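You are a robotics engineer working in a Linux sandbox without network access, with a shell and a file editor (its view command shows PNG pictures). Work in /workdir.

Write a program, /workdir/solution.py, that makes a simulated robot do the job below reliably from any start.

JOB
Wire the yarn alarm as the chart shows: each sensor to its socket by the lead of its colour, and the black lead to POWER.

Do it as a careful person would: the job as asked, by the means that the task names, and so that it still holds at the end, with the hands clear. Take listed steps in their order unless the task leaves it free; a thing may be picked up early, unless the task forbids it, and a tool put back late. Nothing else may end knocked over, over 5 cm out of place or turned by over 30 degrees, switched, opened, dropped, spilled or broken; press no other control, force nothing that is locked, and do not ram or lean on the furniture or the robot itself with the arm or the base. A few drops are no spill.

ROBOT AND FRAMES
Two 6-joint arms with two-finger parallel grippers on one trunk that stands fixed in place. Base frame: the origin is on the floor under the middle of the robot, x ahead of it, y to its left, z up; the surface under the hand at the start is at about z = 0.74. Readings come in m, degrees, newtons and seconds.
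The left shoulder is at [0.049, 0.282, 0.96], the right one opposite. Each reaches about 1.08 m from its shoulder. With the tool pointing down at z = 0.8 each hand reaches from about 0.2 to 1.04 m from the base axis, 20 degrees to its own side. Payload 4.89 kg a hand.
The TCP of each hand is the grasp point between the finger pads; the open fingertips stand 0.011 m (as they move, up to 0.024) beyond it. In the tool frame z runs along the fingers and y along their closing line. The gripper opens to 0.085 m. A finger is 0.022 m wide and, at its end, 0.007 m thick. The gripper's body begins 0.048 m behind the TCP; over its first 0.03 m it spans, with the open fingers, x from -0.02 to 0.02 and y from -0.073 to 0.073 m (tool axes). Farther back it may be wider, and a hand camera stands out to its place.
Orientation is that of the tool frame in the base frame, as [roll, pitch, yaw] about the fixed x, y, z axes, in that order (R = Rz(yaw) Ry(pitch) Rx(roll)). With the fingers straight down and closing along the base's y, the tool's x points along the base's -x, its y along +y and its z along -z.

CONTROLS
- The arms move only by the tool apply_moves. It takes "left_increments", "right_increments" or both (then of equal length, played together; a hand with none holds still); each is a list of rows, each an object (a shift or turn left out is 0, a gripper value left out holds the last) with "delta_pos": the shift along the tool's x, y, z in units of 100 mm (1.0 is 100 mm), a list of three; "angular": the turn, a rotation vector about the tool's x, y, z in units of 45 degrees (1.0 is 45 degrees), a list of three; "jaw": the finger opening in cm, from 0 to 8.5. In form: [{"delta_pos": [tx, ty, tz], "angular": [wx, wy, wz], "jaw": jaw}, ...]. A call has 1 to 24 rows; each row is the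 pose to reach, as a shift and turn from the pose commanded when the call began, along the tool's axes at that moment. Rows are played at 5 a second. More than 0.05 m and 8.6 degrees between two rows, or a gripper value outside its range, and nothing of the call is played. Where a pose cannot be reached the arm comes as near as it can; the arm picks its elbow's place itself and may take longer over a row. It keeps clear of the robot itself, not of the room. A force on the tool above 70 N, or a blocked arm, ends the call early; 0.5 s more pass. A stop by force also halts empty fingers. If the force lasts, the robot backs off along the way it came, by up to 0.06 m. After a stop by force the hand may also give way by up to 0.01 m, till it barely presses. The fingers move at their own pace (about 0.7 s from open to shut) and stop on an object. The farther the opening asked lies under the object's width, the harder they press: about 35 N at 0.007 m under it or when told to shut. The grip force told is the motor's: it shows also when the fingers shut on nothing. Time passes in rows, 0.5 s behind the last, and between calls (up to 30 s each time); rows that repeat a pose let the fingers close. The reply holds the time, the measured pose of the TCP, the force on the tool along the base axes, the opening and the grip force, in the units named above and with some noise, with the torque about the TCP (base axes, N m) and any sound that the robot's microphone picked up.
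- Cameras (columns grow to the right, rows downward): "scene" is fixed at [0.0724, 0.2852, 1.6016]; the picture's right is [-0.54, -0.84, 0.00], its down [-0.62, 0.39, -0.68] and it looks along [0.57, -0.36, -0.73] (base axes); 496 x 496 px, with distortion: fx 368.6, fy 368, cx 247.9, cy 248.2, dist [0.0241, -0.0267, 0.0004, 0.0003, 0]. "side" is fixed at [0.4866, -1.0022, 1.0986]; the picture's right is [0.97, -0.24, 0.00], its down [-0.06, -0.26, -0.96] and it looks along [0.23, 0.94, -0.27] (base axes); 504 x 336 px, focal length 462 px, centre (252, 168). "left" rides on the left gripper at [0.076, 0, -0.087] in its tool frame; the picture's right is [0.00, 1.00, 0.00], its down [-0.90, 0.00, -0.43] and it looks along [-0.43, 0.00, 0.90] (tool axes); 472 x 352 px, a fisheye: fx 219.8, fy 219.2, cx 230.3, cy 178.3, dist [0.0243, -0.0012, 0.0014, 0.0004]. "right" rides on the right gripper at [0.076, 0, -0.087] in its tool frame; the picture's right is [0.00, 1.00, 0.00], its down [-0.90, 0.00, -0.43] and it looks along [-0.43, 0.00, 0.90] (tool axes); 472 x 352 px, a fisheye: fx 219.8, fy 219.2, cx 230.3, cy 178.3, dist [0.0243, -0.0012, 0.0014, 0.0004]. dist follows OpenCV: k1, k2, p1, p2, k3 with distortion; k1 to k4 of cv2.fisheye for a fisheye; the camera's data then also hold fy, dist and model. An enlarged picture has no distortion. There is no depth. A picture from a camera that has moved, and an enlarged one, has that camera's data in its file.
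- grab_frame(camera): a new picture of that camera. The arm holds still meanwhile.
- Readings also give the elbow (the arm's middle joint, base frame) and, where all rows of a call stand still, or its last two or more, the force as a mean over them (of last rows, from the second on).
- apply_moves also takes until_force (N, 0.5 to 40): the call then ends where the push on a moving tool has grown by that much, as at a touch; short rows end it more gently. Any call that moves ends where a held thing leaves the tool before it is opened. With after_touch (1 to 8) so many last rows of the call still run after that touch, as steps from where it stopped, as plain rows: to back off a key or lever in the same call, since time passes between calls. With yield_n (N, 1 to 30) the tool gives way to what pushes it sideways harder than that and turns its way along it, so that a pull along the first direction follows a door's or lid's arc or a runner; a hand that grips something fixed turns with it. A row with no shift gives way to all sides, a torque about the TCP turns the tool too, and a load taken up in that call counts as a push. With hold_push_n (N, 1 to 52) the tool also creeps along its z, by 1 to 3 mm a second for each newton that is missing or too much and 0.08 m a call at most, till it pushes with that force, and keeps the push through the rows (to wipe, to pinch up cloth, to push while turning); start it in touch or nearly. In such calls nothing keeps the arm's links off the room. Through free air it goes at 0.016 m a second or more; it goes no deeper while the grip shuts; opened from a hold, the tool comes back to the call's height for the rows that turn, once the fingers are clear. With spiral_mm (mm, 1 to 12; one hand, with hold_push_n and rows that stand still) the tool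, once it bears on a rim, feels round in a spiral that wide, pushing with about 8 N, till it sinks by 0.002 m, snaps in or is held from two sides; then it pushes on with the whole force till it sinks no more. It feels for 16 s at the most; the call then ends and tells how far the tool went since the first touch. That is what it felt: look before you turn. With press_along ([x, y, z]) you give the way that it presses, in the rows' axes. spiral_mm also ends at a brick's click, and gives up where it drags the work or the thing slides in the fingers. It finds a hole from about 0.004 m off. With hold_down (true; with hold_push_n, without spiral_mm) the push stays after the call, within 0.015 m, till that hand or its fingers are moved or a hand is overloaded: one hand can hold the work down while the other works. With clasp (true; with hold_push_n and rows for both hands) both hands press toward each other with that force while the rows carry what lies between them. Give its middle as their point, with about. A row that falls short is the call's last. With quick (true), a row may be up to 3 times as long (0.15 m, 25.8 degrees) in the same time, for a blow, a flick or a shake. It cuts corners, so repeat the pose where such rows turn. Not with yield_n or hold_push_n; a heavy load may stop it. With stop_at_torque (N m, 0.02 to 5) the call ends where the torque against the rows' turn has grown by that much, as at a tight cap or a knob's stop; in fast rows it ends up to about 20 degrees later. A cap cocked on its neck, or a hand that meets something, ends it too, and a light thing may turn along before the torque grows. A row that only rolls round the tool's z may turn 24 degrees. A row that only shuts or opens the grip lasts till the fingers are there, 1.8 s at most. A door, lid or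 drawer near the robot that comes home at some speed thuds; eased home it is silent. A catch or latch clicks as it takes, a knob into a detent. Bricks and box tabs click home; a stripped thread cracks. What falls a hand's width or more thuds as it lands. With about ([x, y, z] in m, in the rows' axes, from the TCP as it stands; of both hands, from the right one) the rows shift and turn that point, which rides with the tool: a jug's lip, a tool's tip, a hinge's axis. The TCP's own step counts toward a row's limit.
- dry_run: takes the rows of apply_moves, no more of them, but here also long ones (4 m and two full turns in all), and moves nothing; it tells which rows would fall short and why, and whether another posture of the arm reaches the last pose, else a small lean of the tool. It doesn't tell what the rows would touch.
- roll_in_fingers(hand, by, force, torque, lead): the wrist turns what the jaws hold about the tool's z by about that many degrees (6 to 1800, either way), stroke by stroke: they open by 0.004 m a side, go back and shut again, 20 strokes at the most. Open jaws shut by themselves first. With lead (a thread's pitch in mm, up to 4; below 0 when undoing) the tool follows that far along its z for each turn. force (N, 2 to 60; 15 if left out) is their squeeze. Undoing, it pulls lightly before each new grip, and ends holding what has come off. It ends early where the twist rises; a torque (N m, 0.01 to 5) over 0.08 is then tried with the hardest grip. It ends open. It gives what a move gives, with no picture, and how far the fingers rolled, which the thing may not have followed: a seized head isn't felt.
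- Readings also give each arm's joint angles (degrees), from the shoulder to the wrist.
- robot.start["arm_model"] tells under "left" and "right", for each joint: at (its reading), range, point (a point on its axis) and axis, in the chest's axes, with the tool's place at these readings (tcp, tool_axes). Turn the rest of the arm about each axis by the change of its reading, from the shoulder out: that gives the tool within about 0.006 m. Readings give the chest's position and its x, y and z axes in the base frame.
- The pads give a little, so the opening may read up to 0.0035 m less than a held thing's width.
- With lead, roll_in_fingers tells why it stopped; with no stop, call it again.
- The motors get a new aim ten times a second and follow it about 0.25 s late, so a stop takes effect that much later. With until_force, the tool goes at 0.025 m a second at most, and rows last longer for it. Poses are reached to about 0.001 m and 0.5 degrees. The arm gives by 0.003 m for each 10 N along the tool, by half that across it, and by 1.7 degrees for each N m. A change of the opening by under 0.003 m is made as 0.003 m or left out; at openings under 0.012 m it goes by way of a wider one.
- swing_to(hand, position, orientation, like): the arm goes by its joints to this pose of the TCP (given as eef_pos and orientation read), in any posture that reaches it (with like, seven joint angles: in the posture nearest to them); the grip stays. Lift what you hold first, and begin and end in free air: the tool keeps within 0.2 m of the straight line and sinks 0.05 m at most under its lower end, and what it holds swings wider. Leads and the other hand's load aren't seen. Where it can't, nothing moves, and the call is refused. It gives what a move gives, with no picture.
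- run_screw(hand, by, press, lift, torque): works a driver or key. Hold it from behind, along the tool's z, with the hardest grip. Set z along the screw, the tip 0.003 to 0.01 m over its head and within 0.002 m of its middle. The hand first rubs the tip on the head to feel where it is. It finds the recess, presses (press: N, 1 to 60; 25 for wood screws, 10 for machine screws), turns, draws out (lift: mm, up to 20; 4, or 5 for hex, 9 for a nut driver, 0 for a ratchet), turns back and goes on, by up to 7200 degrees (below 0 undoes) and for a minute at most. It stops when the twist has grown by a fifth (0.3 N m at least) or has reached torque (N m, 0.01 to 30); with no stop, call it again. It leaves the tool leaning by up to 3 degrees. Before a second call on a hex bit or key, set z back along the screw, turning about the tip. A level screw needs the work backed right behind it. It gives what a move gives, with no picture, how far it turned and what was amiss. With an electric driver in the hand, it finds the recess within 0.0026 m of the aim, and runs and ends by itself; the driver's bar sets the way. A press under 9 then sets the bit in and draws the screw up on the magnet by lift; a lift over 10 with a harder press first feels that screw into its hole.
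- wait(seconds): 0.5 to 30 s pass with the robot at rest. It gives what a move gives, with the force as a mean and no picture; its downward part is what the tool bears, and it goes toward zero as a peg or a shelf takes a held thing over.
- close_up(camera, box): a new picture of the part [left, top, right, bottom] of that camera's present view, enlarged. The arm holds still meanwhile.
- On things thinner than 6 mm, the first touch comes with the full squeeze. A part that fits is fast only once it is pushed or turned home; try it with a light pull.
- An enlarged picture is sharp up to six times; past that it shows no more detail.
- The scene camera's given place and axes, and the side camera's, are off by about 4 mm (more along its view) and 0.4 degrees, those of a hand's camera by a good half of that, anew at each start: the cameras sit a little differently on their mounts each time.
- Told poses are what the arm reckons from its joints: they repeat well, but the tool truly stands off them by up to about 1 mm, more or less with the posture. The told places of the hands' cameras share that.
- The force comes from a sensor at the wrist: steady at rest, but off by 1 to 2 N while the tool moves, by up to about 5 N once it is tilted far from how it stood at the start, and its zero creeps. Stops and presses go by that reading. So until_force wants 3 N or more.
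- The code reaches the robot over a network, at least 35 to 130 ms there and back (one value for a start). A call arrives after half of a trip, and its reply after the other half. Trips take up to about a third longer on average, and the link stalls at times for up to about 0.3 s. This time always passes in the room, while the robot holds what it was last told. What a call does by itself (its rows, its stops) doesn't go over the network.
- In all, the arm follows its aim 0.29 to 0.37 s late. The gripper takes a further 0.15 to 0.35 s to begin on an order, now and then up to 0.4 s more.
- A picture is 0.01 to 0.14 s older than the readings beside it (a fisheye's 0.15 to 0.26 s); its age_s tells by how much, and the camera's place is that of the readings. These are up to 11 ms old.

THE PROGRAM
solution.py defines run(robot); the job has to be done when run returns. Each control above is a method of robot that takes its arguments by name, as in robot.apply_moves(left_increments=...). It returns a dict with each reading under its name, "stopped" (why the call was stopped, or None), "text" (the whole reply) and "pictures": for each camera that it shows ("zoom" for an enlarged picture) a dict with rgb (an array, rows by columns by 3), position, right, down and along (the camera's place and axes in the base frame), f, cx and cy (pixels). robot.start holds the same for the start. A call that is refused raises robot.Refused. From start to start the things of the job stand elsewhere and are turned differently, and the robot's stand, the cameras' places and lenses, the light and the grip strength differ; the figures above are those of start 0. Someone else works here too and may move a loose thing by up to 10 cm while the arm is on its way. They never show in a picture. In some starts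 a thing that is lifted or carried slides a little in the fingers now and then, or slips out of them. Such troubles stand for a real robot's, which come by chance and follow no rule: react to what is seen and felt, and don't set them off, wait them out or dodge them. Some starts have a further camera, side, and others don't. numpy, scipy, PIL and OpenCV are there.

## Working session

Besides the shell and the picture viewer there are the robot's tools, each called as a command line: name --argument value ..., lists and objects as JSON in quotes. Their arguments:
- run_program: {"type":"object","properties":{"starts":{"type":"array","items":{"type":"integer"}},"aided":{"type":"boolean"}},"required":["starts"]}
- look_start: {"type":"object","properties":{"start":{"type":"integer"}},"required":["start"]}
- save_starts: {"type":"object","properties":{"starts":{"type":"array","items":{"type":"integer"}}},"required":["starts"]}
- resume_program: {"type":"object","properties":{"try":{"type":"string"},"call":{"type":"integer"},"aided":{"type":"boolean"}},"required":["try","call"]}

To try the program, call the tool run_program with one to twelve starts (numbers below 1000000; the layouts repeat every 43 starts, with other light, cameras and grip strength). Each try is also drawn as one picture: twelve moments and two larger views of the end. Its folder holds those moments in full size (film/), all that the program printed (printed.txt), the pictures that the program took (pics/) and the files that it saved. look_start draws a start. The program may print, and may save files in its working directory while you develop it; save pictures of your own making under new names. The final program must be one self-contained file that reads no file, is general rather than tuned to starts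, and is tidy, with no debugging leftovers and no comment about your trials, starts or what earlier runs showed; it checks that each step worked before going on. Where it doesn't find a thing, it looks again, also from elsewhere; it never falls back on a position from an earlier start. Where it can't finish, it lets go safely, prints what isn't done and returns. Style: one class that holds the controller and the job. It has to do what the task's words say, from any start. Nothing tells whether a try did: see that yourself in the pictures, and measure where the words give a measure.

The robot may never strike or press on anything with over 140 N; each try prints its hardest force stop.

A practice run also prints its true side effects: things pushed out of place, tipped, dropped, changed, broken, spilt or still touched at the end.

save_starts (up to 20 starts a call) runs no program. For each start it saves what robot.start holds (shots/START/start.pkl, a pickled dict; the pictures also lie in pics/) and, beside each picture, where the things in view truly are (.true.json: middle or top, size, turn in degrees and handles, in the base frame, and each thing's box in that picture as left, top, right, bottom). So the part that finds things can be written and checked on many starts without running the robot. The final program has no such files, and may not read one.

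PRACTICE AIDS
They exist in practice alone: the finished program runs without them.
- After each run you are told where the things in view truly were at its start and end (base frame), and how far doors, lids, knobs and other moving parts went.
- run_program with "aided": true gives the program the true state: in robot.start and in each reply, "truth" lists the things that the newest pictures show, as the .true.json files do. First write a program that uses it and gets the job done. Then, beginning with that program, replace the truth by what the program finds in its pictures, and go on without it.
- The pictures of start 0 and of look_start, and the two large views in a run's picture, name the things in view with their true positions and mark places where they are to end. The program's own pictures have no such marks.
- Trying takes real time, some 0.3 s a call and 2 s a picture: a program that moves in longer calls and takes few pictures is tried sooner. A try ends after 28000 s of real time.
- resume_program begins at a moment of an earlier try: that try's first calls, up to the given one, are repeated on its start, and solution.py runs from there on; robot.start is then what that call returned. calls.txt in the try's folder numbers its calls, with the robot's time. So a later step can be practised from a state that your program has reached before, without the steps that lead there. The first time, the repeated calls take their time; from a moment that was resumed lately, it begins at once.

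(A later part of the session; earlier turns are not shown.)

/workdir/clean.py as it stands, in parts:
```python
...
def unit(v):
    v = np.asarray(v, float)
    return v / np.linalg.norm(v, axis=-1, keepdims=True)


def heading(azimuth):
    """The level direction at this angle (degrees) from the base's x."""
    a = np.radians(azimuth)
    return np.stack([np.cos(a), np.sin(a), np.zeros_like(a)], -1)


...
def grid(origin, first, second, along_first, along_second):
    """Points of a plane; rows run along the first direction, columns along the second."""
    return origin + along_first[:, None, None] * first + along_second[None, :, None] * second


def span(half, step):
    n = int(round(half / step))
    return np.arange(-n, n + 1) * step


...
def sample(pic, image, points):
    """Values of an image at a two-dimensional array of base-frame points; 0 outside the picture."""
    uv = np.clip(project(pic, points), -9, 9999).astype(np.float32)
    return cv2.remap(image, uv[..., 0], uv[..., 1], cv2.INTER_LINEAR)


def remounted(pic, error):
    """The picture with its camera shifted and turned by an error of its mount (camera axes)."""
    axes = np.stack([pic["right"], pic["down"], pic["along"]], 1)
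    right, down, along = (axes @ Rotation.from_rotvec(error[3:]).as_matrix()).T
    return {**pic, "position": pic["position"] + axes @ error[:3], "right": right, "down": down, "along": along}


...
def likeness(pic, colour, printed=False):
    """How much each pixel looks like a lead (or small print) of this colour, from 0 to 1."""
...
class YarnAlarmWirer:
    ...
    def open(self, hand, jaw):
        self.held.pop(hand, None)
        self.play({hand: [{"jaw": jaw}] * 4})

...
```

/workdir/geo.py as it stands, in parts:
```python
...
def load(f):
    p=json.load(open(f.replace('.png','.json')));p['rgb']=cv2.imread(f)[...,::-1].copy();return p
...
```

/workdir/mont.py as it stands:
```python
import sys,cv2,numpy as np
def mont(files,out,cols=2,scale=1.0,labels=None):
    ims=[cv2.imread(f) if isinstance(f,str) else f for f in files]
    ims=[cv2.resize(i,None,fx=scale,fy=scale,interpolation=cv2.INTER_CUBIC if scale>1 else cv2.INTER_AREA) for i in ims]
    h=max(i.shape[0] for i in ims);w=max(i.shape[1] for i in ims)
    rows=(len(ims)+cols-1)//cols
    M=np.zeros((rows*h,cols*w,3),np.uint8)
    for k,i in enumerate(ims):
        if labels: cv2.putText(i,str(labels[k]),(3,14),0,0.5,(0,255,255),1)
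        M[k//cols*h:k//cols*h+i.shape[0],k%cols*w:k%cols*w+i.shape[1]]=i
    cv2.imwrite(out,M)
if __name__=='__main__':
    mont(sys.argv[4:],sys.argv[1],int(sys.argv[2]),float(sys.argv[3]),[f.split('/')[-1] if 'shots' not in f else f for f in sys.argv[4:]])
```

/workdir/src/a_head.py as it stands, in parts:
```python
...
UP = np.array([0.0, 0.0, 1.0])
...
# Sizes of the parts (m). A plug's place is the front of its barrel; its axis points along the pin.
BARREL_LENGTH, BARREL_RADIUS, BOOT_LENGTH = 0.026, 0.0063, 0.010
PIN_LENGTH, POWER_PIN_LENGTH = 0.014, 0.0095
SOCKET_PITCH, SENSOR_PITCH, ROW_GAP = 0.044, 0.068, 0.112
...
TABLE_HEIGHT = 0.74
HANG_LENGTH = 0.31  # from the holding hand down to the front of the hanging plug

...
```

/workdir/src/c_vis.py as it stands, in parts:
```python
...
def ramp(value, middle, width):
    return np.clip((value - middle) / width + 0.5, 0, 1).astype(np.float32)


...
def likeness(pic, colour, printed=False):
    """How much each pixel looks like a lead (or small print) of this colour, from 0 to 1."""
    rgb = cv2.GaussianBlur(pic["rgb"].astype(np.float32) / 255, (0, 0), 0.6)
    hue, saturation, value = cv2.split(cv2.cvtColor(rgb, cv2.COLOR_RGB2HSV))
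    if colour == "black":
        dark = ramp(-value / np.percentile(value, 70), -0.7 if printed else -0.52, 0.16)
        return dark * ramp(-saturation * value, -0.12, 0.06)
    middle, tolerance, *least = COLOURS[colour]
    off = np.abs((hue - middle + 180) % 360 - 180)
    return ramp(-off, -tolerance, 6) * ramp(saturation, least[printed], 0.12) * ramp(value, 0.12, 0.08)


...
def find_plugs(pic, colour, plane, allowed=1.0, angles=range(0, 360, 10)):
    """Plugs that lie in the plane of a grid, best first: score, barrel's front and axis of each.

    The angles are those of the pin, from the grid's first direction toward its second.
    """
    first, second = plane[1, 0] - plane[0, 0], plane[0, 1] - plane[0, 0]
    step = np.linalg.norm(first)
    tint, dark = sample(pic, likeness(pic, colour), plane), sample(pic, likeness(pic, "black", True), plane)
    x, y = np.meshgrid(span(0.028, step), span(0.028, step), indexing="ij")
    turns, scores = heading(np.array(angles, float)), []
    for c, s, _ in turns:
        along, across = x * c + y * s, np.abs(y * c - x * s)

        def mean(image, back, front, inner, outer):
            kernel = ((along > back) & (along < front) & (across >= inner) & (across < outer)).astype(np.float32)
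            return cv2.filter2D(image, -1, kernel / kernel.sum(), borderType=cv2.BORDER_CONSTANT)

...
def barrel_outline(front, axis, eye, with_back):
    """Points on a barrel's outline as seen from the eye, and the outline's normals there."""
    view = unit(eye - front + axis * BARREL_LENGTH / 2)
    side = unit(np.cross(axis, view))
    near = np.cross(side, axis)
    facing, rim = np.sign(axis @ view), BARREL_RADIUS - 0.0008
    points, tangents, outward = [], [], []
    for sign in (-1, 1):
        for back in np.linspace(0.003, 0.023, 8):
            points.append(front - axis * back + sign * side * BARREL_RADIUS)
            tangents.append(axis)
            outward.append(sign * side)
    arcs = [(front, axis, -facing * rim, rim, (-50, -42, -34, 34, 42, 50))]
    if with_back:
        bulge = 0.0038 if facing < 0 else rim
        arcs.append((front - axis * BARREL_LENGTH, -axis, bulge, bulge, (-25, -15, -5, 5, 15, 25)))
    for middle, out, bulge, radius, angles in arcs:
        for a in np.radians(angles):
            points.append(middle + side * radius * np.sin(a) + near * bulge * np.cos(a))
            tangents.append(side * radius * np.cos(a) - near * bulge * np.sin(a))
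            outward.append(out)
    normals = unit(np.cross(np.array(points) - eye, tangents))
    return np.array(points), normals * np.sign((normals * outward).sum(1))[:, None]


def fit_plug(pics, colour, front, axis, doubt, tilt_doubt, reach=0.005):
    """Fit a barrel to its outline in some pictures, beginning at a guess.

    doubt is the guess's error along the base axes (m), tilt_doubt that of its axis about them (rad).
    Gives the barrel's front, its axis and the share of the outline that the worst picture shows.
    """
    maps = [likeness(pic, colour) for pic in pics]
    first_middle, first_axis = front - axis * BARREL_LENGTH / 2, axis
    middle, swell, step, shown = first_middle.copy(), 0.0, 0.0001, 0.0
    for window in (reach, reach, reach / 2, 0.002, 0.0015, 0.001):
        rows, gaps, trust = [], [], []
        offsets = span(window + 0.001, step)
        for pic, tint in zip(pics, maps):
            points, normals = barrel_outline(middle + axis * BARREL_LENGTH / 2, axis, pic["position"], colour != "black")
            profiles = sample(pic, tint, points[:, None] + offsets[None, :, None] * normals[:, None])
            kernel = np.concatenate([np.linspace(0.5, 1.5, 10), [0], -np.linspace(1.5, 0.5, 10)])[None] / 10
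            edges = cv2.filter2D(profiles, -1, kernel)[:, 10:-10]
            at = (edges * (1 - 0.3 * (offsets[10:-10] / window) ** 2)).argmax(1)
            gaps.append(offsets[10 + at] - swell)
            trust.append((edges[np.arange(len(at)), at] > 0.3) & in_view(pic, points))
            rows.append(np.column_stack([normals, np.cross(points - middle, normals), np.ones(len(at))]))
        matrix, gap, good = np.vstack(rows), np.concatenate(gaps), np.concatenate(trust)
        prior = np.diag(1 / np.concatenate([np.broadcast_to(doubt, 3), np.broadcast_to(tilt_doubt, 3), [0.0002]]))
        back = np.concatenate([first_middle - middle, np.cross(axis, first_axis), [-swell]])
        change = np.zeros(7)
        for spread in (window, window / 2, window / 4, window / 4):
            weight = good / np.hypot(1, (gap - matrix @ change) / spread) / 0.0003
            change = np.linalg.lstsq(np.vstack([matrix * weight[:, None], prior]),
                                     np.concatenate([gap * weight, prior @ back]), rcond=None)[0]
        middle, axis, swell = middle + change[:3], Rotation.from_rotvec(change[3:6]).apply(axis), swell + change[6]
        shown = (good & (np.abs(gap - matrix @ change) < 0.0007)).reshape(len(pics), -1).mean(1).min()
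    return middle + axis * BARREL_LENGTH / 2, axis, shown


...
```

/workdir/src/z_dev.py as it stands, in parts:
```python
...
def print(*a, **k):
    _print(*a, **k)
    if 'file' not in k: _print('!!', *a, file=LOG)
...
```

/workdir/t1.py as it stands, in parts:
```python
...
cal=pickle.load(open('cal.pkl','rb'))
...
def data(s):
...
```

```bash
            self.shift(hand, -UP * (self.height_over(hand, hole) + 0.018), pace=0.003, until_force=max(more, 3))
            snapped = snapped or "snap" in str(self.now.get("heard"))
            if snapped:
                break
        self.unload(hand, idle)
        if not snapped:
            raise RuntimeError(f"the {key[0]} plug does not snap into its {key[1]}")

    def unload(self, hand, idle):
        """Give way till the tool bears no more than it did in free air."""
        for _ in range(4):
            load = self.force(hand) - idle
            if np.linalg.norm(load) < 4:
                break
            self.shift(hand, load * [0.0002, 0.0002, 0.0004], rest=2)

    def let_go(self, hand):
        self.open(hand, 2.4)
        self.shift(hand, self.pose(hand)[1][:, 2] * -0.07, pace=0.015)

    # --------------------------------------------------------------------------------- the job

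    def wire(self, colour):
        """Seat the plugs of one lead, step by step from whatever state it is in."""
        failed = []
        for _ in range(20):
            keys = [key for key in self.holes if key[0] == colour and key not in self.seated]
            if not keys:
                return
            try:
                poor = [hand for hand in self.held if not self.grips_well(hand)]
                if not self.held:
                    self.pick_up(colour, failed)
                elif len(self.held) < len(keys):
                    self.take_other_end(next(iter(self.held)), colour)
                elif poor and len(self.held) == 2:
                    self.take_other_end(OTHER[poor[0]], colour)
                else:
                    self.plug_in_next(colour, keys)
            except (RuntimeError, self.robot.Refused) as setback:
                print(f"{colour} lead: {setback}")
                if len(failed) > 4 or DEV_STOP: raise LookupError('stop')

    def run(self):
        self.seen_by = dict(yellow='left', green='left', blue='left', orange='right', red='right', black='right')
        self.survey()
        for colour in (*COLOURS, "black"):
            self.wire(colour)


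def run(robot):
    YarnAlarmWirer(robot).run()
EOF
cat > src/z_dev.py <<'EOF'


# ---- dev logging
DEV_STOP = True
import sys, time, pickle, traceback
np.set_printoptions(precision=4, suppress=True, linewidth=200)
LOG = open('log.txt', 'w', buffering=1)
def log(*a): print(*a, file=LOG)
_W = YarnAlarmWirer
class Spy:
    def __init__(s, r): s.r = r; s.start = r.start; s.Refused = r.Refused; s.n = 0; s.truth = None
    def __getattr__(s, k):
        def f(**a):
            o = getattr(s.r, k)(**a); s.n += 1
            if o.get('truth'): s.truth = o['truth']
            if k == 'apply_moves' and (o['stopped'] or o.get('heard') or 'until_force' in a):
                h = 'left' if 'left_increments' in a else 'right'
                log('   #%d' % s.n, h, a.get('until_force') and round(a['until_force']), '|', o['stopped'], '|', o.get('heard'), o[h + '_eef_pos'], 'F', o[h + '_wrist_force'], o[h + '_opening'])
            return o
        return f
def _wrap(name, after=None):
    f = getattr(_W, name)
    def g(s, *a, **k):
        if not after: log('#%d t=%.0f' % (s.robot.n, s.now['clock']), name, *[x for x in a if isinstance(x, (str, tuple, float))])
        r = f(s, *a, **k)
        if after: after(s, r, *a)
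        return r
    setattr(_W, name, g)
for n in 'find_rig measure_holes read_chart pick_up take_other_end plug_in_next push_home let_go abreast unplug'.split():
    if hasattr(_W, n): _wrap(n)
def _grip(s, r, hand, colour):
    p, R = s.pose(hand); f, a = s.held[hand]; t = [x for x in (s.robot.truth or []) if x['name'] == colour + ' plug']
    m = p + R @ (f - a * .011); e = ''
    if t:
        t = min(t, key=lambda x: np.linalg.norm(x['centre'] - m)); e = 'est-true(tool) %s' % np.round(R.T @ (m - t['centre']) * 1000, 1) + ' tilt %s est %.1f' % (t.get('tilt'), np.degrees(np.arcsin(abs((R @ a)[2]))))
    log('   #%d grip' % s.robot.n, hand, np.round(f * 1000, 1), 'ang %.1f' % np.degrees(np.arctan2(a[0], a[2])), 'ok' if s.grips_well(hand) else 'POOR', s.now[hand + '_opening'], e)
_wrap('check_grip', _grip)
_wrap('choose_grasp', lambda s, r, plugs, failed: log('   plugs', [(np.round(f - s.origin, 3).tolist(), round(azimuth_of(a)), bool(c)) for f, a, c in plugs], '->', r and (r[0], np.round(r[1] - s.origin, 3), r[3])))
_wrap('height_over', lambda s, r, *a: log('      height %.1f' % (r * 1000)))
_wrap('survey', lambda s, r: log('   origin', s.origin, s.yaw, 'mounts', {h: np.round(m * 1000, 1) for h, m in s.mounts.items()}, 'chart', s.chart[0] - s.origin, s.chart[1], {k[0]: round((s.origin[1] + .154 - v[1]) / .044) for k, v in s.holes.items() if k[1] == 'socket'}, 'sensor', s.holes['blue', 'sensor'] - s.origin))
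_fit = fit_plug
def fit_plug(pics, colour, front, axis, *a, **k):
    r = _fit(pics, colour, front, axis, *a, **k)
    log('      fit', len(pics), 'moved', np.round((r[0] - front) * 1000, 1), 'turn %.1f' % np.degrees(np.linalg.norm(np.cross(axis, r[1]))), 'shown %.2f' % r[2], r[0], r[1])
    return r
_print = print
def print(*a, **k):
    _print(*a, **k)
    if 'file' not in k: _print('!!', *a, file=LOG)
def run(robot):
    w = _W(Spy(robot)); t = time.time()
    try: w.run()
    except Exception: log(traceback.format_exc()); _print(traceback.format_exc()[-200:])
    log('end', w.robot.n, w.now['clock'], sorted(w.seated), round(time.time() - t))
    _print('seated', len(w.seated))
    pickle.dump({k: v for k, v in w.__dict__.items() if k not in ('robot', 'now')}, open('state.pkl', 'wb'))
EOF
cat > build.sh <<'EOF'
#!/bin/bash
cd /workdir; cat src/a_head.py src/b_geo.py src/c_vis.py src/d_ctl.py src/e_job.py > clean.py
if [ "$1" = clean ]; then cp clean.py solution.py; else cat clean.py src/z_dev.py $1 > solution.py; fi
python3 -m py_compile solution.py && wc -l solution.py
EOF
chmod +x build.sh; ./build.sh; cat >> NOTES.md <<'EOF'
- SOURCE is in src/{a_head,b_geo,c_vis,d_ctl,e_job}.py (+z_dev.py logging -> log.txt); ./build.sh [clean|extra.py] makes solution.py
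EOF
python3 -c "
import pickle;s=pickle.load(open('shots/0/start.pkl','rb'));print([k for k in s]);print(s['truth'][3] if 'truth' in s else '')
import json;print([t for t in json.load(open('shots/0/pics/000_scene.true.json'))][:0])" ; grep -o '"name": "yellow plug[^}]*}' -r shots/0 | head -2; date
```

```text
1025 solution.py
['stopped', 'text', 'clock', 'left_eef_pos', 'left_orientation', 'left_wrist_force', 'left_ft_torque', 'left_opening', 'left_finger_force', 'left_joint angles', 'left_elbow', 'right_eef_pos', 'right_orientation', 'right_wrist_force', 'right_ft_torque', 'right_opening', 'right_finger_force', 'right_joint angles', 'right_elbow', 'chest position', 'chest axes', 'pictures', 'arm_model']

[]
shots/0/pics/000_side.true.json:"name": "yellow plug", "centre": [0.746, 0.288, 0.747], "size": [0.013, 0.013, 0.05], "yaw": -134.0, "tilt": 88, "foot_top_z": [0.739, 0.754]}
shots/0/pics/000_side.true.json:"name": "yellow plug", "centre": [0.795, 0.286, 0.747], "size": [0.013, 0.013, 0.05], "yaw": -20.0, "tilt": 89, "foot_top_z": [0.739, 0.754]}
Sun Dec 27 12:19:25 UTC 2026
```

run_program --starts '[0,30]' --aided true

```text
start 0: the program ran to its end; ended at 111 s after 54 calls; force stops 0; side effects: ya yellow lead b is still touched; picture: runs/011_start0/film.png
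truly, at the start (base frame, m): red lead middle [0.678, -0.447, 0.743]; red plug middle [0.628, -0.349, 0.746], turned -171.0 degrees; red plug middle [0.674, -0.337, 0.746], turned 38.0 degrees; yellow lead middle [0.772, 0.394, 0.744]; yellow plug middle [0.746, 0.288, 0.747], turned -134.0 degrees; yellow plug middle [0.795, 0.286, 0.747], turned -20.0 degrees; blue lead middle [0.611, 0.335, 0.743]; blue plug middle [0.61, 0.226, 0.746], turned -174.0 degrees; blue plug middle [0.657, 0.236, 0.746], turned 20.0 degrees; green lead middle [0.784, 0.296, 0.743]; green plug middle [0.798, 0.187, 0.746], turned 26.0 degrees; green plug middle [0.843, 0.203, 0.746], turned 47.0 degrees; orange lead middle [0.752, -0.344, 0.743]; orange plug middle [0.684, -0.258, 0.746], turned -161.0 degrees; orange plug middle [0.727, -0.238, 0.746], turned -174.0 degrees; power lead middle [0.842, -0.413, 0.742]
truly, at the end (base frame, m): red lead middle [0.678, -0.447, 0.743]; red plug middle [0.628, -0.349, 0.746], turned -171.0 degrees; red plug middle [0.674, -0.337, 0.746], turned 38.0 degrees; yellow lead middle [0.716, 0.187, 1.026]; yellow plug middle [0.707, 0.192, 0.834], turned 92.0 degrees; yellow plug middle [0.709, 0.129, 1.178], turned -7.0 degrees; blue lead middle [0.611, 0.335, 0.743]; blue plug middle [0.61, 0.226, 0.746], turned -174.0 degrees; blue plug middle [0.657, 0.236, 0.746], turned 20.0 degrees; green lead middle [0.784, 0.296, 0.743]; green plug middle [0.798, 0.187, 0.746], turned 24.0 degrees; green plug middle [0.843, 0.203, 0.746], turned 77.0 degrees; orange lead middle [0.752, -0.344, 0.743]; orange plug middle [0.684, -0.258, 0.746], turned -161.0 degrees; orange plug middle [0.727, -0.238, 0.746], turned -174.0 degrees; power lead middle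 [0.842, -0.413, 0.742]
yellow lead: the hanging yellow plug could not be measured
~~~~~~~~~^^^^^^^^
  File "solution.py", line 959, in wire
    if len(failed) > 4 or DEV_STOP: raise LookupError('stop')
                                    ^^^^^^^^^^^^^^^^^^^^^^^^^
LookupError: stop

seated 0

start 30: the program ran to its end; ended at 97 s after 52 calls; force stops 0; side effects: none; picture: runs/011_start30/film.png
truly, at the start (base frame, m): red lead middle [0.754, -0.256, 0.743]; red plug middle [0.729, -0.149, 0.746], turned 176.0 degrees; red plug middle [0.777, -0.149, 0.746], turned 21.0 degrees; yellow lead middle [1.032, 0.36, 0.743]; yellow plug middle [0.952, 0.284, 0.746], turned 133.0 degrees; yellow plug middle [0.992, 0.257, 0.746], turned 139.0 degrees; blue lead middle [0.731, 0.457, 0.743]; blue plug middle [0.721, 0.348, 0.746], turned 179.0 degrees; blue plug middle [0.768, 0.354, 0.746], turned 15.0 degrees; green lead middle [0.843, 0.506, 0.743]; green plug middle [0.845, 0.396, 0.746], turned 18.0 degrees; green plug middle [0.891, 0.408, 0.746], turned 174.0 degrees; orange lead middle [0.831, -0.314, 0.743]; orange plug middle [0.825, -0.205, 0.746], turned 164.0 degrees; orange plug middle [0.872, -0.212, 0.746], turned 151.0 degrees; power lead middle [0.925, -0.248, 0.742]
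truly, at the end (base frame, m): red lead middle [0.754, -0.256, 0.743]; red plug middle [0.729, -0.149, 0.746], turned 176.0 degrees; red plug middle [0.777, -0.149, 0.746], turned 21.0 degrees; yellow lead middle [1.032, 0.36, 0.743]; yellow plug middle [0.952, 0.284, 0.746], turned 133.0 degrees; yellow plug middle [0.992, 0.257, 0.746], turned 139.0 degrees; blue lead middle [0.731, 0.457, 0.743]; blue plug middle [0.721, 0.348, 0.746], turned 179.0 degrees; blue plug middle [0.768, 0.354, 0.746], turned 15.0 degrees; green lead middle [0.843, 0.506, 0.743]; green plug middle [0.845, 0.396, 0.746], turned 18.0 degrees; green plug middle [0.891, 0.408, 0.746], turned 174.0 degrees; orange lead middle [0.831, -0.314, 0.743]; orange plug middle [0.825, -0.205, 0.746], turned 164.0 degrees; orange plug middle [0.872, -0.212, 0.746], turned 151.0 degrees; power lead middle [0.925, -0.248, 0.742]
", line 994, in g
    r = f(s, *a, **k)
  File "solution.py", line 741, in pick_up
    raise LookupError(f"no {colour} plug was found within reach")
LookupError: no yellow plug was found within reach

seated 0
```

```bash
cd /workdir; wc -l src/*; head -40 runs/011_start0/log.txt | cut -c1-330; head -24 runs/011_start30/log.txt | cut -c1-300; python3 mont.py v/a.png 6 0.66 $(ls runs/011_start0/pics/*.png | tail -12)
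```

```text
   40 src/a_head.py
   70 src/b_geo.py
  266 src/c_vis.py
  299 src/d_ctl.py
  294 src/e_job.py
   56 src/z_dev.py
 1025 total
#1 t=2 find_rig
#4 t=6 measure_holes
#27 t=58 read_chart
   origin [ 0.6792 -0.0509  0.7398] 0.017181442668686486 mounts {'left': array([-0.3,  0.3, -4.3,  2.2, -0.2,  0.4]), 'right': array([ 1.1, -1.1,  1. , -1.5, -2.6, -1.2])} chart [ 0.2756 -0.0095  0.0002] 19.30437293002841 {'red': 2, 'yellow': 1, 'blue': 4, 'green': 5, 'orange': 3, 'black': 6} sensor [ 0.1119 -0.      0.0502]
#30 t=65 pick_up yellow
      fit 1 moved [ 2.3 -0.5  0.1] turn 7.4 shown 1.00 [0.7946 0.2747 0.7461] [-0.0446 -0.999  -0.0074]
      fit 1 moved [ 2.2 -1.1 -0. ] turn 8.4 shown 1.00 [0.7464 0.2771 0.746 ] [-0.0287 -0.9995 -0.0138]
   plugs [([0.115, 0.326, 0.006], -93, True), ([0.067, 0.328, 0.006], -92, True)] -> ('left', array([0.115, 0.326, 0.006]), 55.0)
      fit 2 moved [-0.8 -0.2 -0.2] turn 4.7 shown 1.00 [0.7938 0.2746 0.7459] [-0.0379 -0.9953 -0.0896]
   #43 left 4 | None | None [0.7948, 0.3059, 0.7679] F [0.1, 0.3, 0.7] 0.0244
      fit 1 moved [-0.5  0.3  0.4] turn 0.7 shown 1.00 [0.7931 0.2747 0.7859] [-0.0416 -0.9961 -0.0772]
   #46 grip left [ 0.4  0.5 37.8] ang 30.9 POOR 0.0127 est-true(tool) [ 0.8  0.5 -0.1] tilt 89 est 4.4
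#46 t=89 take_other_end left yellow
      fit 2 moved [-0.5 -2.1  0.1] turn 1.4 shown 0.57 [0.7079 0.1922 0.8241] [ 0.0203 -0.012  -0.9997]
!! yellow lead: the hanging yellow plug could not be measured
Traceback (most recent call last):
  File "solution.py", line 952, in wire
    self.take_other_end(next(iter(self.held)), colour)
    ~~~~~~~~~~~~~~~~~~~^^^^^^^^^^^^^^^^^^^^^^^^^^^^^^^
  File "solution.py", line 994, in g
    r = f(s, *a, **k)
  File "solution.py", line 830, in take_other_end
    raise RuntimeError(f"the hanging {colour} plug could not be measured")
RuntimeError: the hanging yellow plug could not be measured

During handling of the above exception, another exception occurred:

Traceback (most recent call last):
  File "solution.py", line 1021, in run
    try: w.run()
         ~~~~~^^
  File "solution.py", line 965, in run
    self.wire(colour)
    ~~~~~~~~~^^^^^^^^
  File "solution.py", line 959, in wire
    if len(failed) > 4 or DEV_STOP: raise LookupError('stop')
                                    ^^^^^^^^^^^^^^^^^^^^^^^^^
LookupError: stop

end 54 110.6 [] 164
#1 t=2 find_rig
#4 t=6 measure_holes
#27 t=56 read_chart
   origin [0.7784 0.0995 0.7406] -0.007435983949662273 mounts {'left': array([-1. , -1.9,  6.2, -0.2, -1.6,  0.2]), 'right': array([ 1.1, -0.4,  2.4, -1.7,  4.4,  0.3])} chart [ 0.3072 -0.1053 -0.0006] 13.870666482807076 {'red': 2, 'yellow': 1, 'blue': 4, 'green': 5, 'orange': 3, 'black': 6} sensor 
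#30 t=64 pick_up yellow
      fit 1 moved [ 0.3  0.9 -0.1] turn 3.1 shown 1.00 [0.9455 0.2752 0.7468] [-0.5458 -0.8379 -0.0102]
      fit 1 moved [ 0.9  1.5 -0. ] turn 3.5 shown 1.00 [0.9851 0.2488 0.7468] [-0.551  -0.8345 -0.0088]
   plugs [([0.167, 0.176, 0.006], -123, True), ([0.207, 0.149, 0.006], -123, True)] -> None
      fit 1 moved [-0.2  1.8 -0.2] turn 3.1 shown 1.00 [0.9455 0.2753 0.7467] [-0.5436 -0.8391 -0.0186]
      fit 1 moved [ 0.4  0.9 -0.1] turn 3.0 shown 1.00 [0.9851 0.2489 0.7467] [-0.5417 -0.8404 -0.0186]
   plugs [([0.167, 0.176, 0.006], -123, True), ([0.207, 0.149, 0.006], -123, True)] -> None
   plugs [] -> None
   plugs [] -> None
      fit 1 moved [-1.   0.8  0.2] turn 3.9 shown 1.00 [0.9852 0.2485 0.747 ] [-0.5576 -0.8301  0.0029]
      fit 1 moved [-0.1  0.5  0.2] turn 3.7 shown 1.00 [0.9456 0.2751 0.7471] [-0.5551 -0.8318  0.0046]
   plugs [([0.207, 0.149, 0.006], -124, False), ([0.167, 0.176, 0.007], -124, False)] -> None
      fit 1 moved [-0.1  0.6 -0. ] turn 3.1 shown 1.00 [0.9453 0.2749 0.7468] [-0.546  -0.8377 -0.0086]
      fit 1 moved [0.5 1.1 0. ] turn 3.4 shown 1.00 [0.9849 0.2484 0.7469] [-0.5506 -0.8347 -0.0071]
   plugs [([0.167, 0.175, 0.006], -123, True), ([0.207, 0.149, 0.006], -123, True)] -> None
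Traceback (most recent call last):
  File "solution.py", line 1021, in run
    try: w.run()
         ~~~~~^^
  File "solution.py", line 965, in run
```

View /workdir/v/a.png

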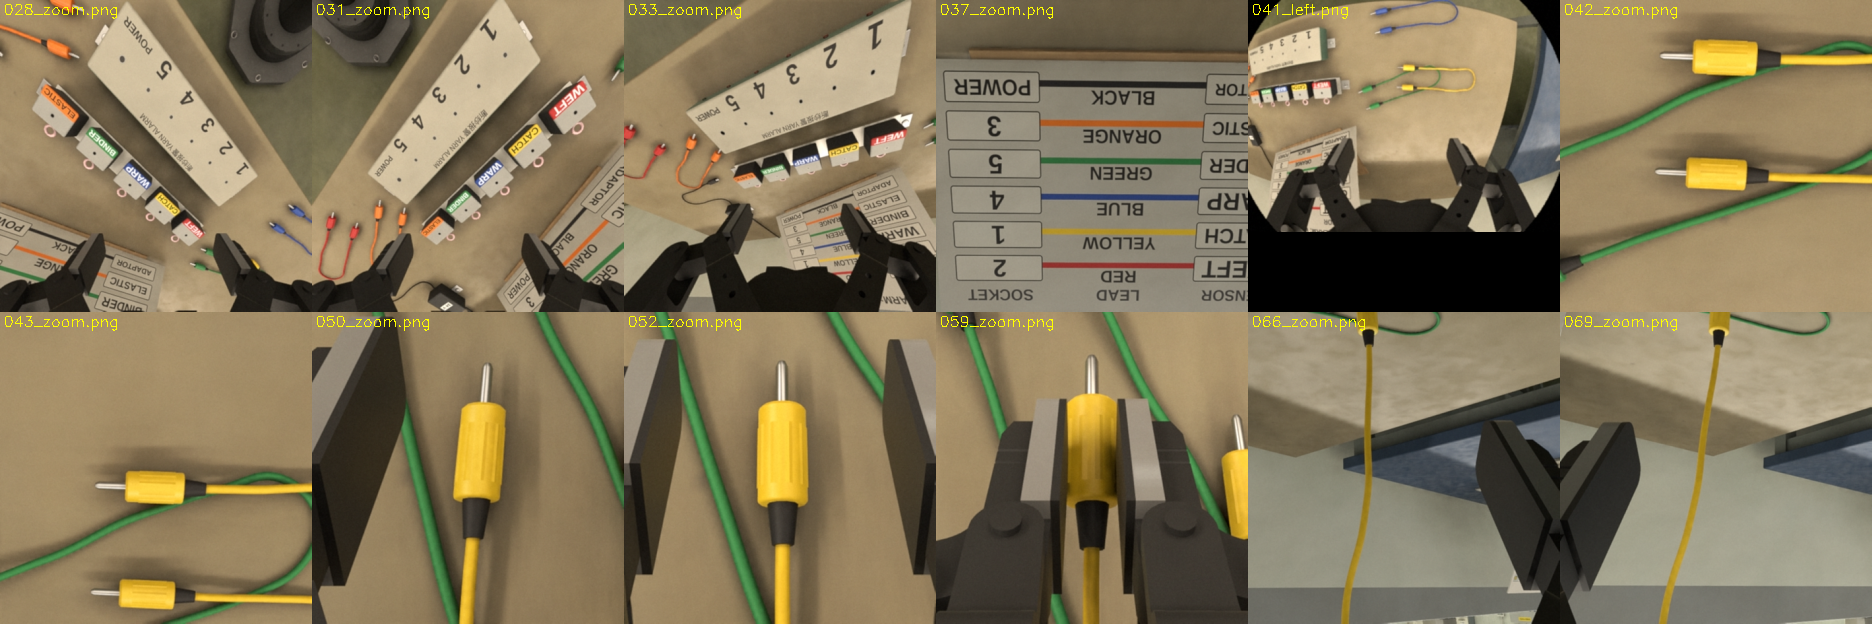

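```bash
cd /workdir && cat > tl.py <<'EOF'
import pickle,time,sys,json,glob
exec(open('/workdir/clean.py').read())
np.set_printoptions(precision=4,suppress=True,linewidth=170)
from mont import mont
def pic(run,n,hand):
    st=pickle.load(open(f'/workdir/runs/{run}/state.pkl','rb'));f=glob.glob(f'/workdir/runs/{run}/pics/{n:03d}_*.png')[0]
    p=json.load(open(f[:-4]+'.json'));p={**p,**{k:np.array(p[k],float) for k in ('position','right','down','along')}}
    p['rgb']=cv2.imread(f)[...,::-1]*st['gains'][hand];return remounted(p,st['mounts'][hand])
EOF
cat > t5.py <<'EOF'
from tl import *
P=[pic('011_start0',n,'left') for n in (50,52)]
f=np.array([0.7938,0.2746,0.7459]);a=unit([-0.0379,-0.9953,-0.01])
for p in P:
    side=unit(np.cross(a,p['position']-f));g=grid(f,-a,side,np.arange(-.002,.03,.001),span(.01,.00005));m=sample(p,likeness(p,'yellow'),g)
    print((m.sum(1)*.025).round(2))
import os
fs=sorted(glob.glob('runs/011_start30/pics/*'))
print([os.path.basename(x) for x in fs if x.endswith('png')][18:26])
p=pic('011_start30',42,'left')
ims=[p['rgb'][...,::-1].astype(np.uint8)]+[cv2.cvtColor((likeness(p,c)*255).astype(np.uint8),cv2.COLOR_GRAY2BGR) for c in ('yellow','orange','black')]
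mont(ims,'v/a.png',4,.7)
EOF
python3 t5.py; cat runs/011_start0/calls.txt | cut -c1-100 | sed -n '28,40p'
```

```text
[4.29 5.83 6.57 6.64 6.67 6.67 6.71 6.8  6.86 6.87 6.87 6.87 6.9  6.88 6.88 6.93 6.9  6.89 6.89 6.89 6.88 6.88 6.87 6.84 6.72 6.71 6.69 5.32 1.12 0.   0.   0.  ]
[4.35 5.81 6.54 6.7  6.72 6.71 6.74 6.8  6.98 7.   7.02 7.02 7.02 7.03 7.02 7.02 7.03 7.03 7.03 7.01 7.01 7.02 7.02 7.02 6.78 6.77 6.79 5.56 1.93 0.   0.   0.  ]
['041_left.png', '042_zoom.png', '044_zoom.png', '046_left.png', '047_zoom.png', '048_zoom.png', '051_left.png', '052_right.png']
28 62.6 s apply_moves
29 62.7 s close_up
30 65.2 s apply_moves
31 67.3 s apply_moves
32 67.4 s grab_frame
33 69.0 s close_up
34 69.2 s close_up
35 70.5 s apply_moves
36 73.2 s apply_moves
37 76.0 s apply_moves
38 77.9 s apply_moves
39 78.0 s close_up
40 79.9 s apply_moves
```

View /workdir/v/a.png

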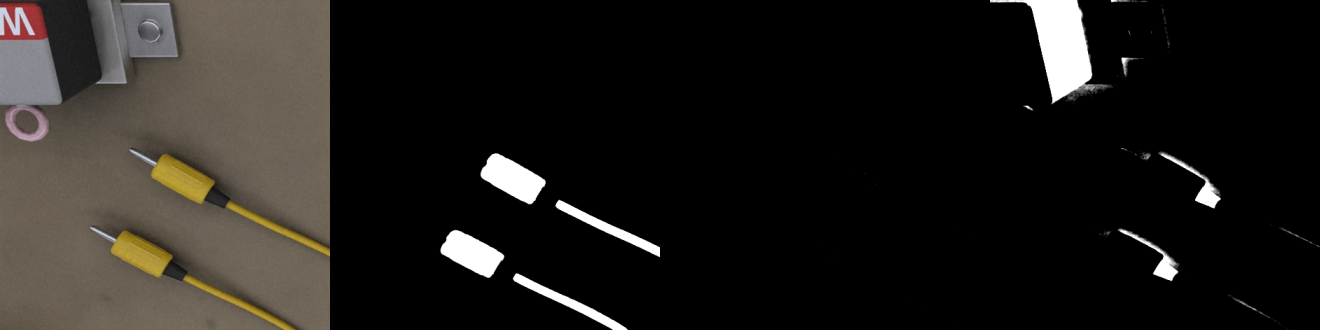

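```bash
cd /workdir && python3 - <<'EOF'
s=open('src/c_vis.py').read()
a=s.index('        dark = ramp(-value');b=s.index('    middle, tolerance, *least')
s=s[:a]+'''        dark = ramp(-value / np.percentile(value, 70), -0.7, 0.16) * ramp(-saturation * value, -0.12, 0.06)
        warmth = cv2.GaussianBlur(rgb[..., 0] - rgb[..., 2], (0, 0), 1.0) / (value + 0.03)
        return dark if printed else dark * ramp(-warmth, -0.11, 0.1)
'''+s[b:]
s=s.replace('''        for back in np.linspace(0.003, 0.023, 8):
            points.append(front - axis * back + sign * side * BARREL_RADIUS)''','''        for back in OUTLINE_STEPS:
            points.append(front - axis * back + sign * side * BARREL_RADIUS)''')
s=s.replace('''    middle, swell, step, shown = first_middle.copy(), 0.0, 0.0001, 0.0
''','''    middle, swell, step, shown = first_middle.copy(), np.zeros(2), 0.0001, 0.0
    ribbed = np.tile((OUTLINE_STEPS > 0.005) & (OUTLINE_STEPS < 0.022), 2)
''')
s=s.replace('''            gaps.append(offsets[10 + at] - swell)
''','''            widening = np.column_stack([np.ones(len(at)), np.append(ribbed, np.zeros(len(at) - len(ribbed)))])
            gaps.append(offsets[10 + at] - widening @ swell)
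''').replace('np.cross(points - middle, normals), np.ones(len(at))]))','np.cross(points - middle, normals), widening]))')
s=s.replace('[0.0002]]))','[0.0003] * 2]))').replace('[-swell]])','0.0002 - swell])').replace('change = np.zeros(7)','change = np.zeros(8)').replace('swell + change[6]','swell + change[6:]')
open('src/c_vis.py','w').write(s)
s=open('src/a_head.py').read()
s=s.replace('BARREL_LENGTH, BARREL_RADIUS, BOOT_LENGTH = 0.026, 0.0063, 0.010\n','BARREL_LENGTH, BARREL_RADIUS = 0.026, 0.0064\nOUTLINE_STEPS = np.array([2, 3.5, 7, 10, 13, 16, 19, 23.5]) / 1000  # where its sides are measured\n')
s=s.replace('HANG_LENGTH = 0.31  # from the holding hand down to the front of the hanging plug','HANG_LENGTH = 0.355  # from a held plug that lies level down to the front of the one that hangs')
open('src/a_head.py','w').write(s)
EOF
./build.sh; cat > t6.py <<'EOF'
from t1 import *
ims=[]
for s in cal:
    D=data(s);H=cal[s][1];B=H[:6].mean(0);tz=B[2]-.04
    d=[d for d in D if d['tag']=='zone'][0]
    plane=grid(np.array([B[0]+.09,B[1]-.3,tz+.0065]),heading(0),heading(90),span(.08,.0015),span(.12,.0015))
    F=find_plugs(d['full'],'black',plane);sc,f,a=F[0];z=d['z'][1]
    f2,a2,sh=fit_plug([z],'black',f,a,np.array([.005,.005,.0005]),np.array([.02,.02,.2]));print(s,[round(x[0],2) for x in F],sh)
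    g=grid(f2,-a2,np.cross(a2,UP),np.arange(-.016,.05,.00025),span(.015,.00025))
    ims+=[np.hstack([sample(z,z['rgb'],g)[...,::-1],cv2.cvtColor((sample(z,likeness(z,'black'),g)*255).astype(np.uint8),cv2.COLOR_GRAY2BGR)])]
    for v in (0,.026): cv2.line(ims[-1],(0,int((v+.016)/.00025)),(20,int((v+.016)/.00025)),(0,0,255))
mont(ims,'v/a.png',5)
EOF
python3 t6.py; cat > t5.py <<'EOF'
from tl import *
P=[pic('011_start0',n,'left') for n in (50,52)]
f=np.array([0.7938,0.2746,0.7459]);a=unit([-0.0379,-0.9953,-0.01])
print(fit_plug(P,'yellow',f,a,.004,.15))
EOF
python3 t5.py
```

```text
1029 solution.py
0 [1.19] 0.8636363636363636
3 [1.15] 0.9090909090909091
8 [0.87] 1.0
11 [1.31] 0.8181818181818182
20 [1.26] 0.9545454545454546
21 [1.17] 0.8636363636363636
23 [1.3] 0.9090909090909091
29 [1.37] 0.7272727272727273
30 [1.2] 1.0
(array([0.7937, 0.2743, 0.7465]), array([-0.0426, -0.9985, -0.0356]), np.float64(1.0))Traceback (most recent call last):
  File "/workdir/t6.py", line 7, in <module>
    F=find_plugs(d['full'],'black',plane);sc,f,a=F[0];z=d['z'][1]
                                                 ~^^^
IndexError: list index out of range
```

View /workdir/v/a.png

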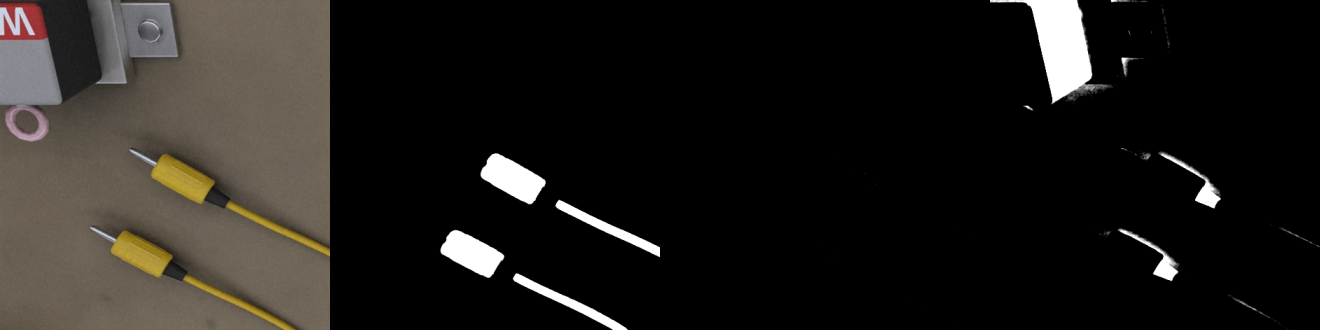

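```bash
cd /workdir && python3 - <<'EOF'
s=open('src/c_vis.py').read()
s=s.replace('''    tint, dark = sample(pic, likeness(pic, colour), plane), sample(pic, likeness(pic, "black", True), plane)
''','''    dark = sample(pic, likeness(pic, "black", True), plane)
    tint = dark if colour == "black" else sample(pic, likeness(pic, colour), plane)
''').replace('np.percentile(value, 70), -0.7, 0.16)','np.percentile(value, 70), -0.62, 0.2)')
open('src/c_vis.py','w').write(s)
EOF
./build.sh; python3 t6.py
```

```text
1030 solution.py
0 [1.32, 0.89] 0.8636363636363636
3 [1.37, 0.91] 0.9090909090909091
8 [1.23, 0.89] 1.0
11 [1.38, 0.77] 0.9545454545454546
20 [1.4, 0.95] 1.0
21 [1.38, 0.9] 0.8181818181818182
23 [1.39, 0.81] 0.9545454545454546
29 [1.39, 0.87] 0.9090909090909091
30 [1.37, 0.91] 1.0Traceback (most recent call last):
  File "/workdir/t6.py", line 7, in <module>
    F=find_plugs(d['full'],'black',plane);sc,f,a=F[0];z=d['z'][1]
                                                 ~^^^
IndexError: list index out of range
```

View /workdir/v/a.png

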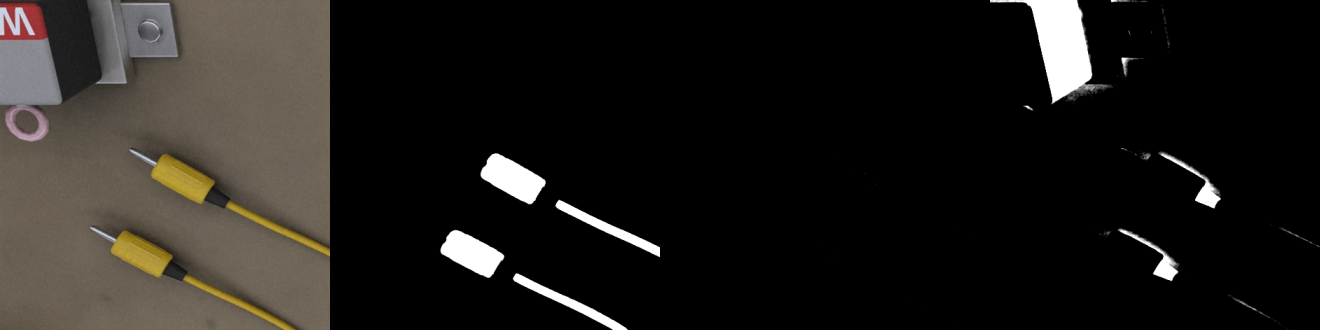

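```bash
cd /workdir && sed -i 's/B\[0\]+.09,B\[1\]-.3,tz+.0065\]),heading(0),heading(90),span(.08,.0015)/B[0]+.13,B[1]-.3,tz+.0065]),heading(0),heading(90),span(.085,.0015)/' t6.py && python3 t6.py | tail -1
```

```text
36 [1.36, 0.93] 0.8636363636363636
```

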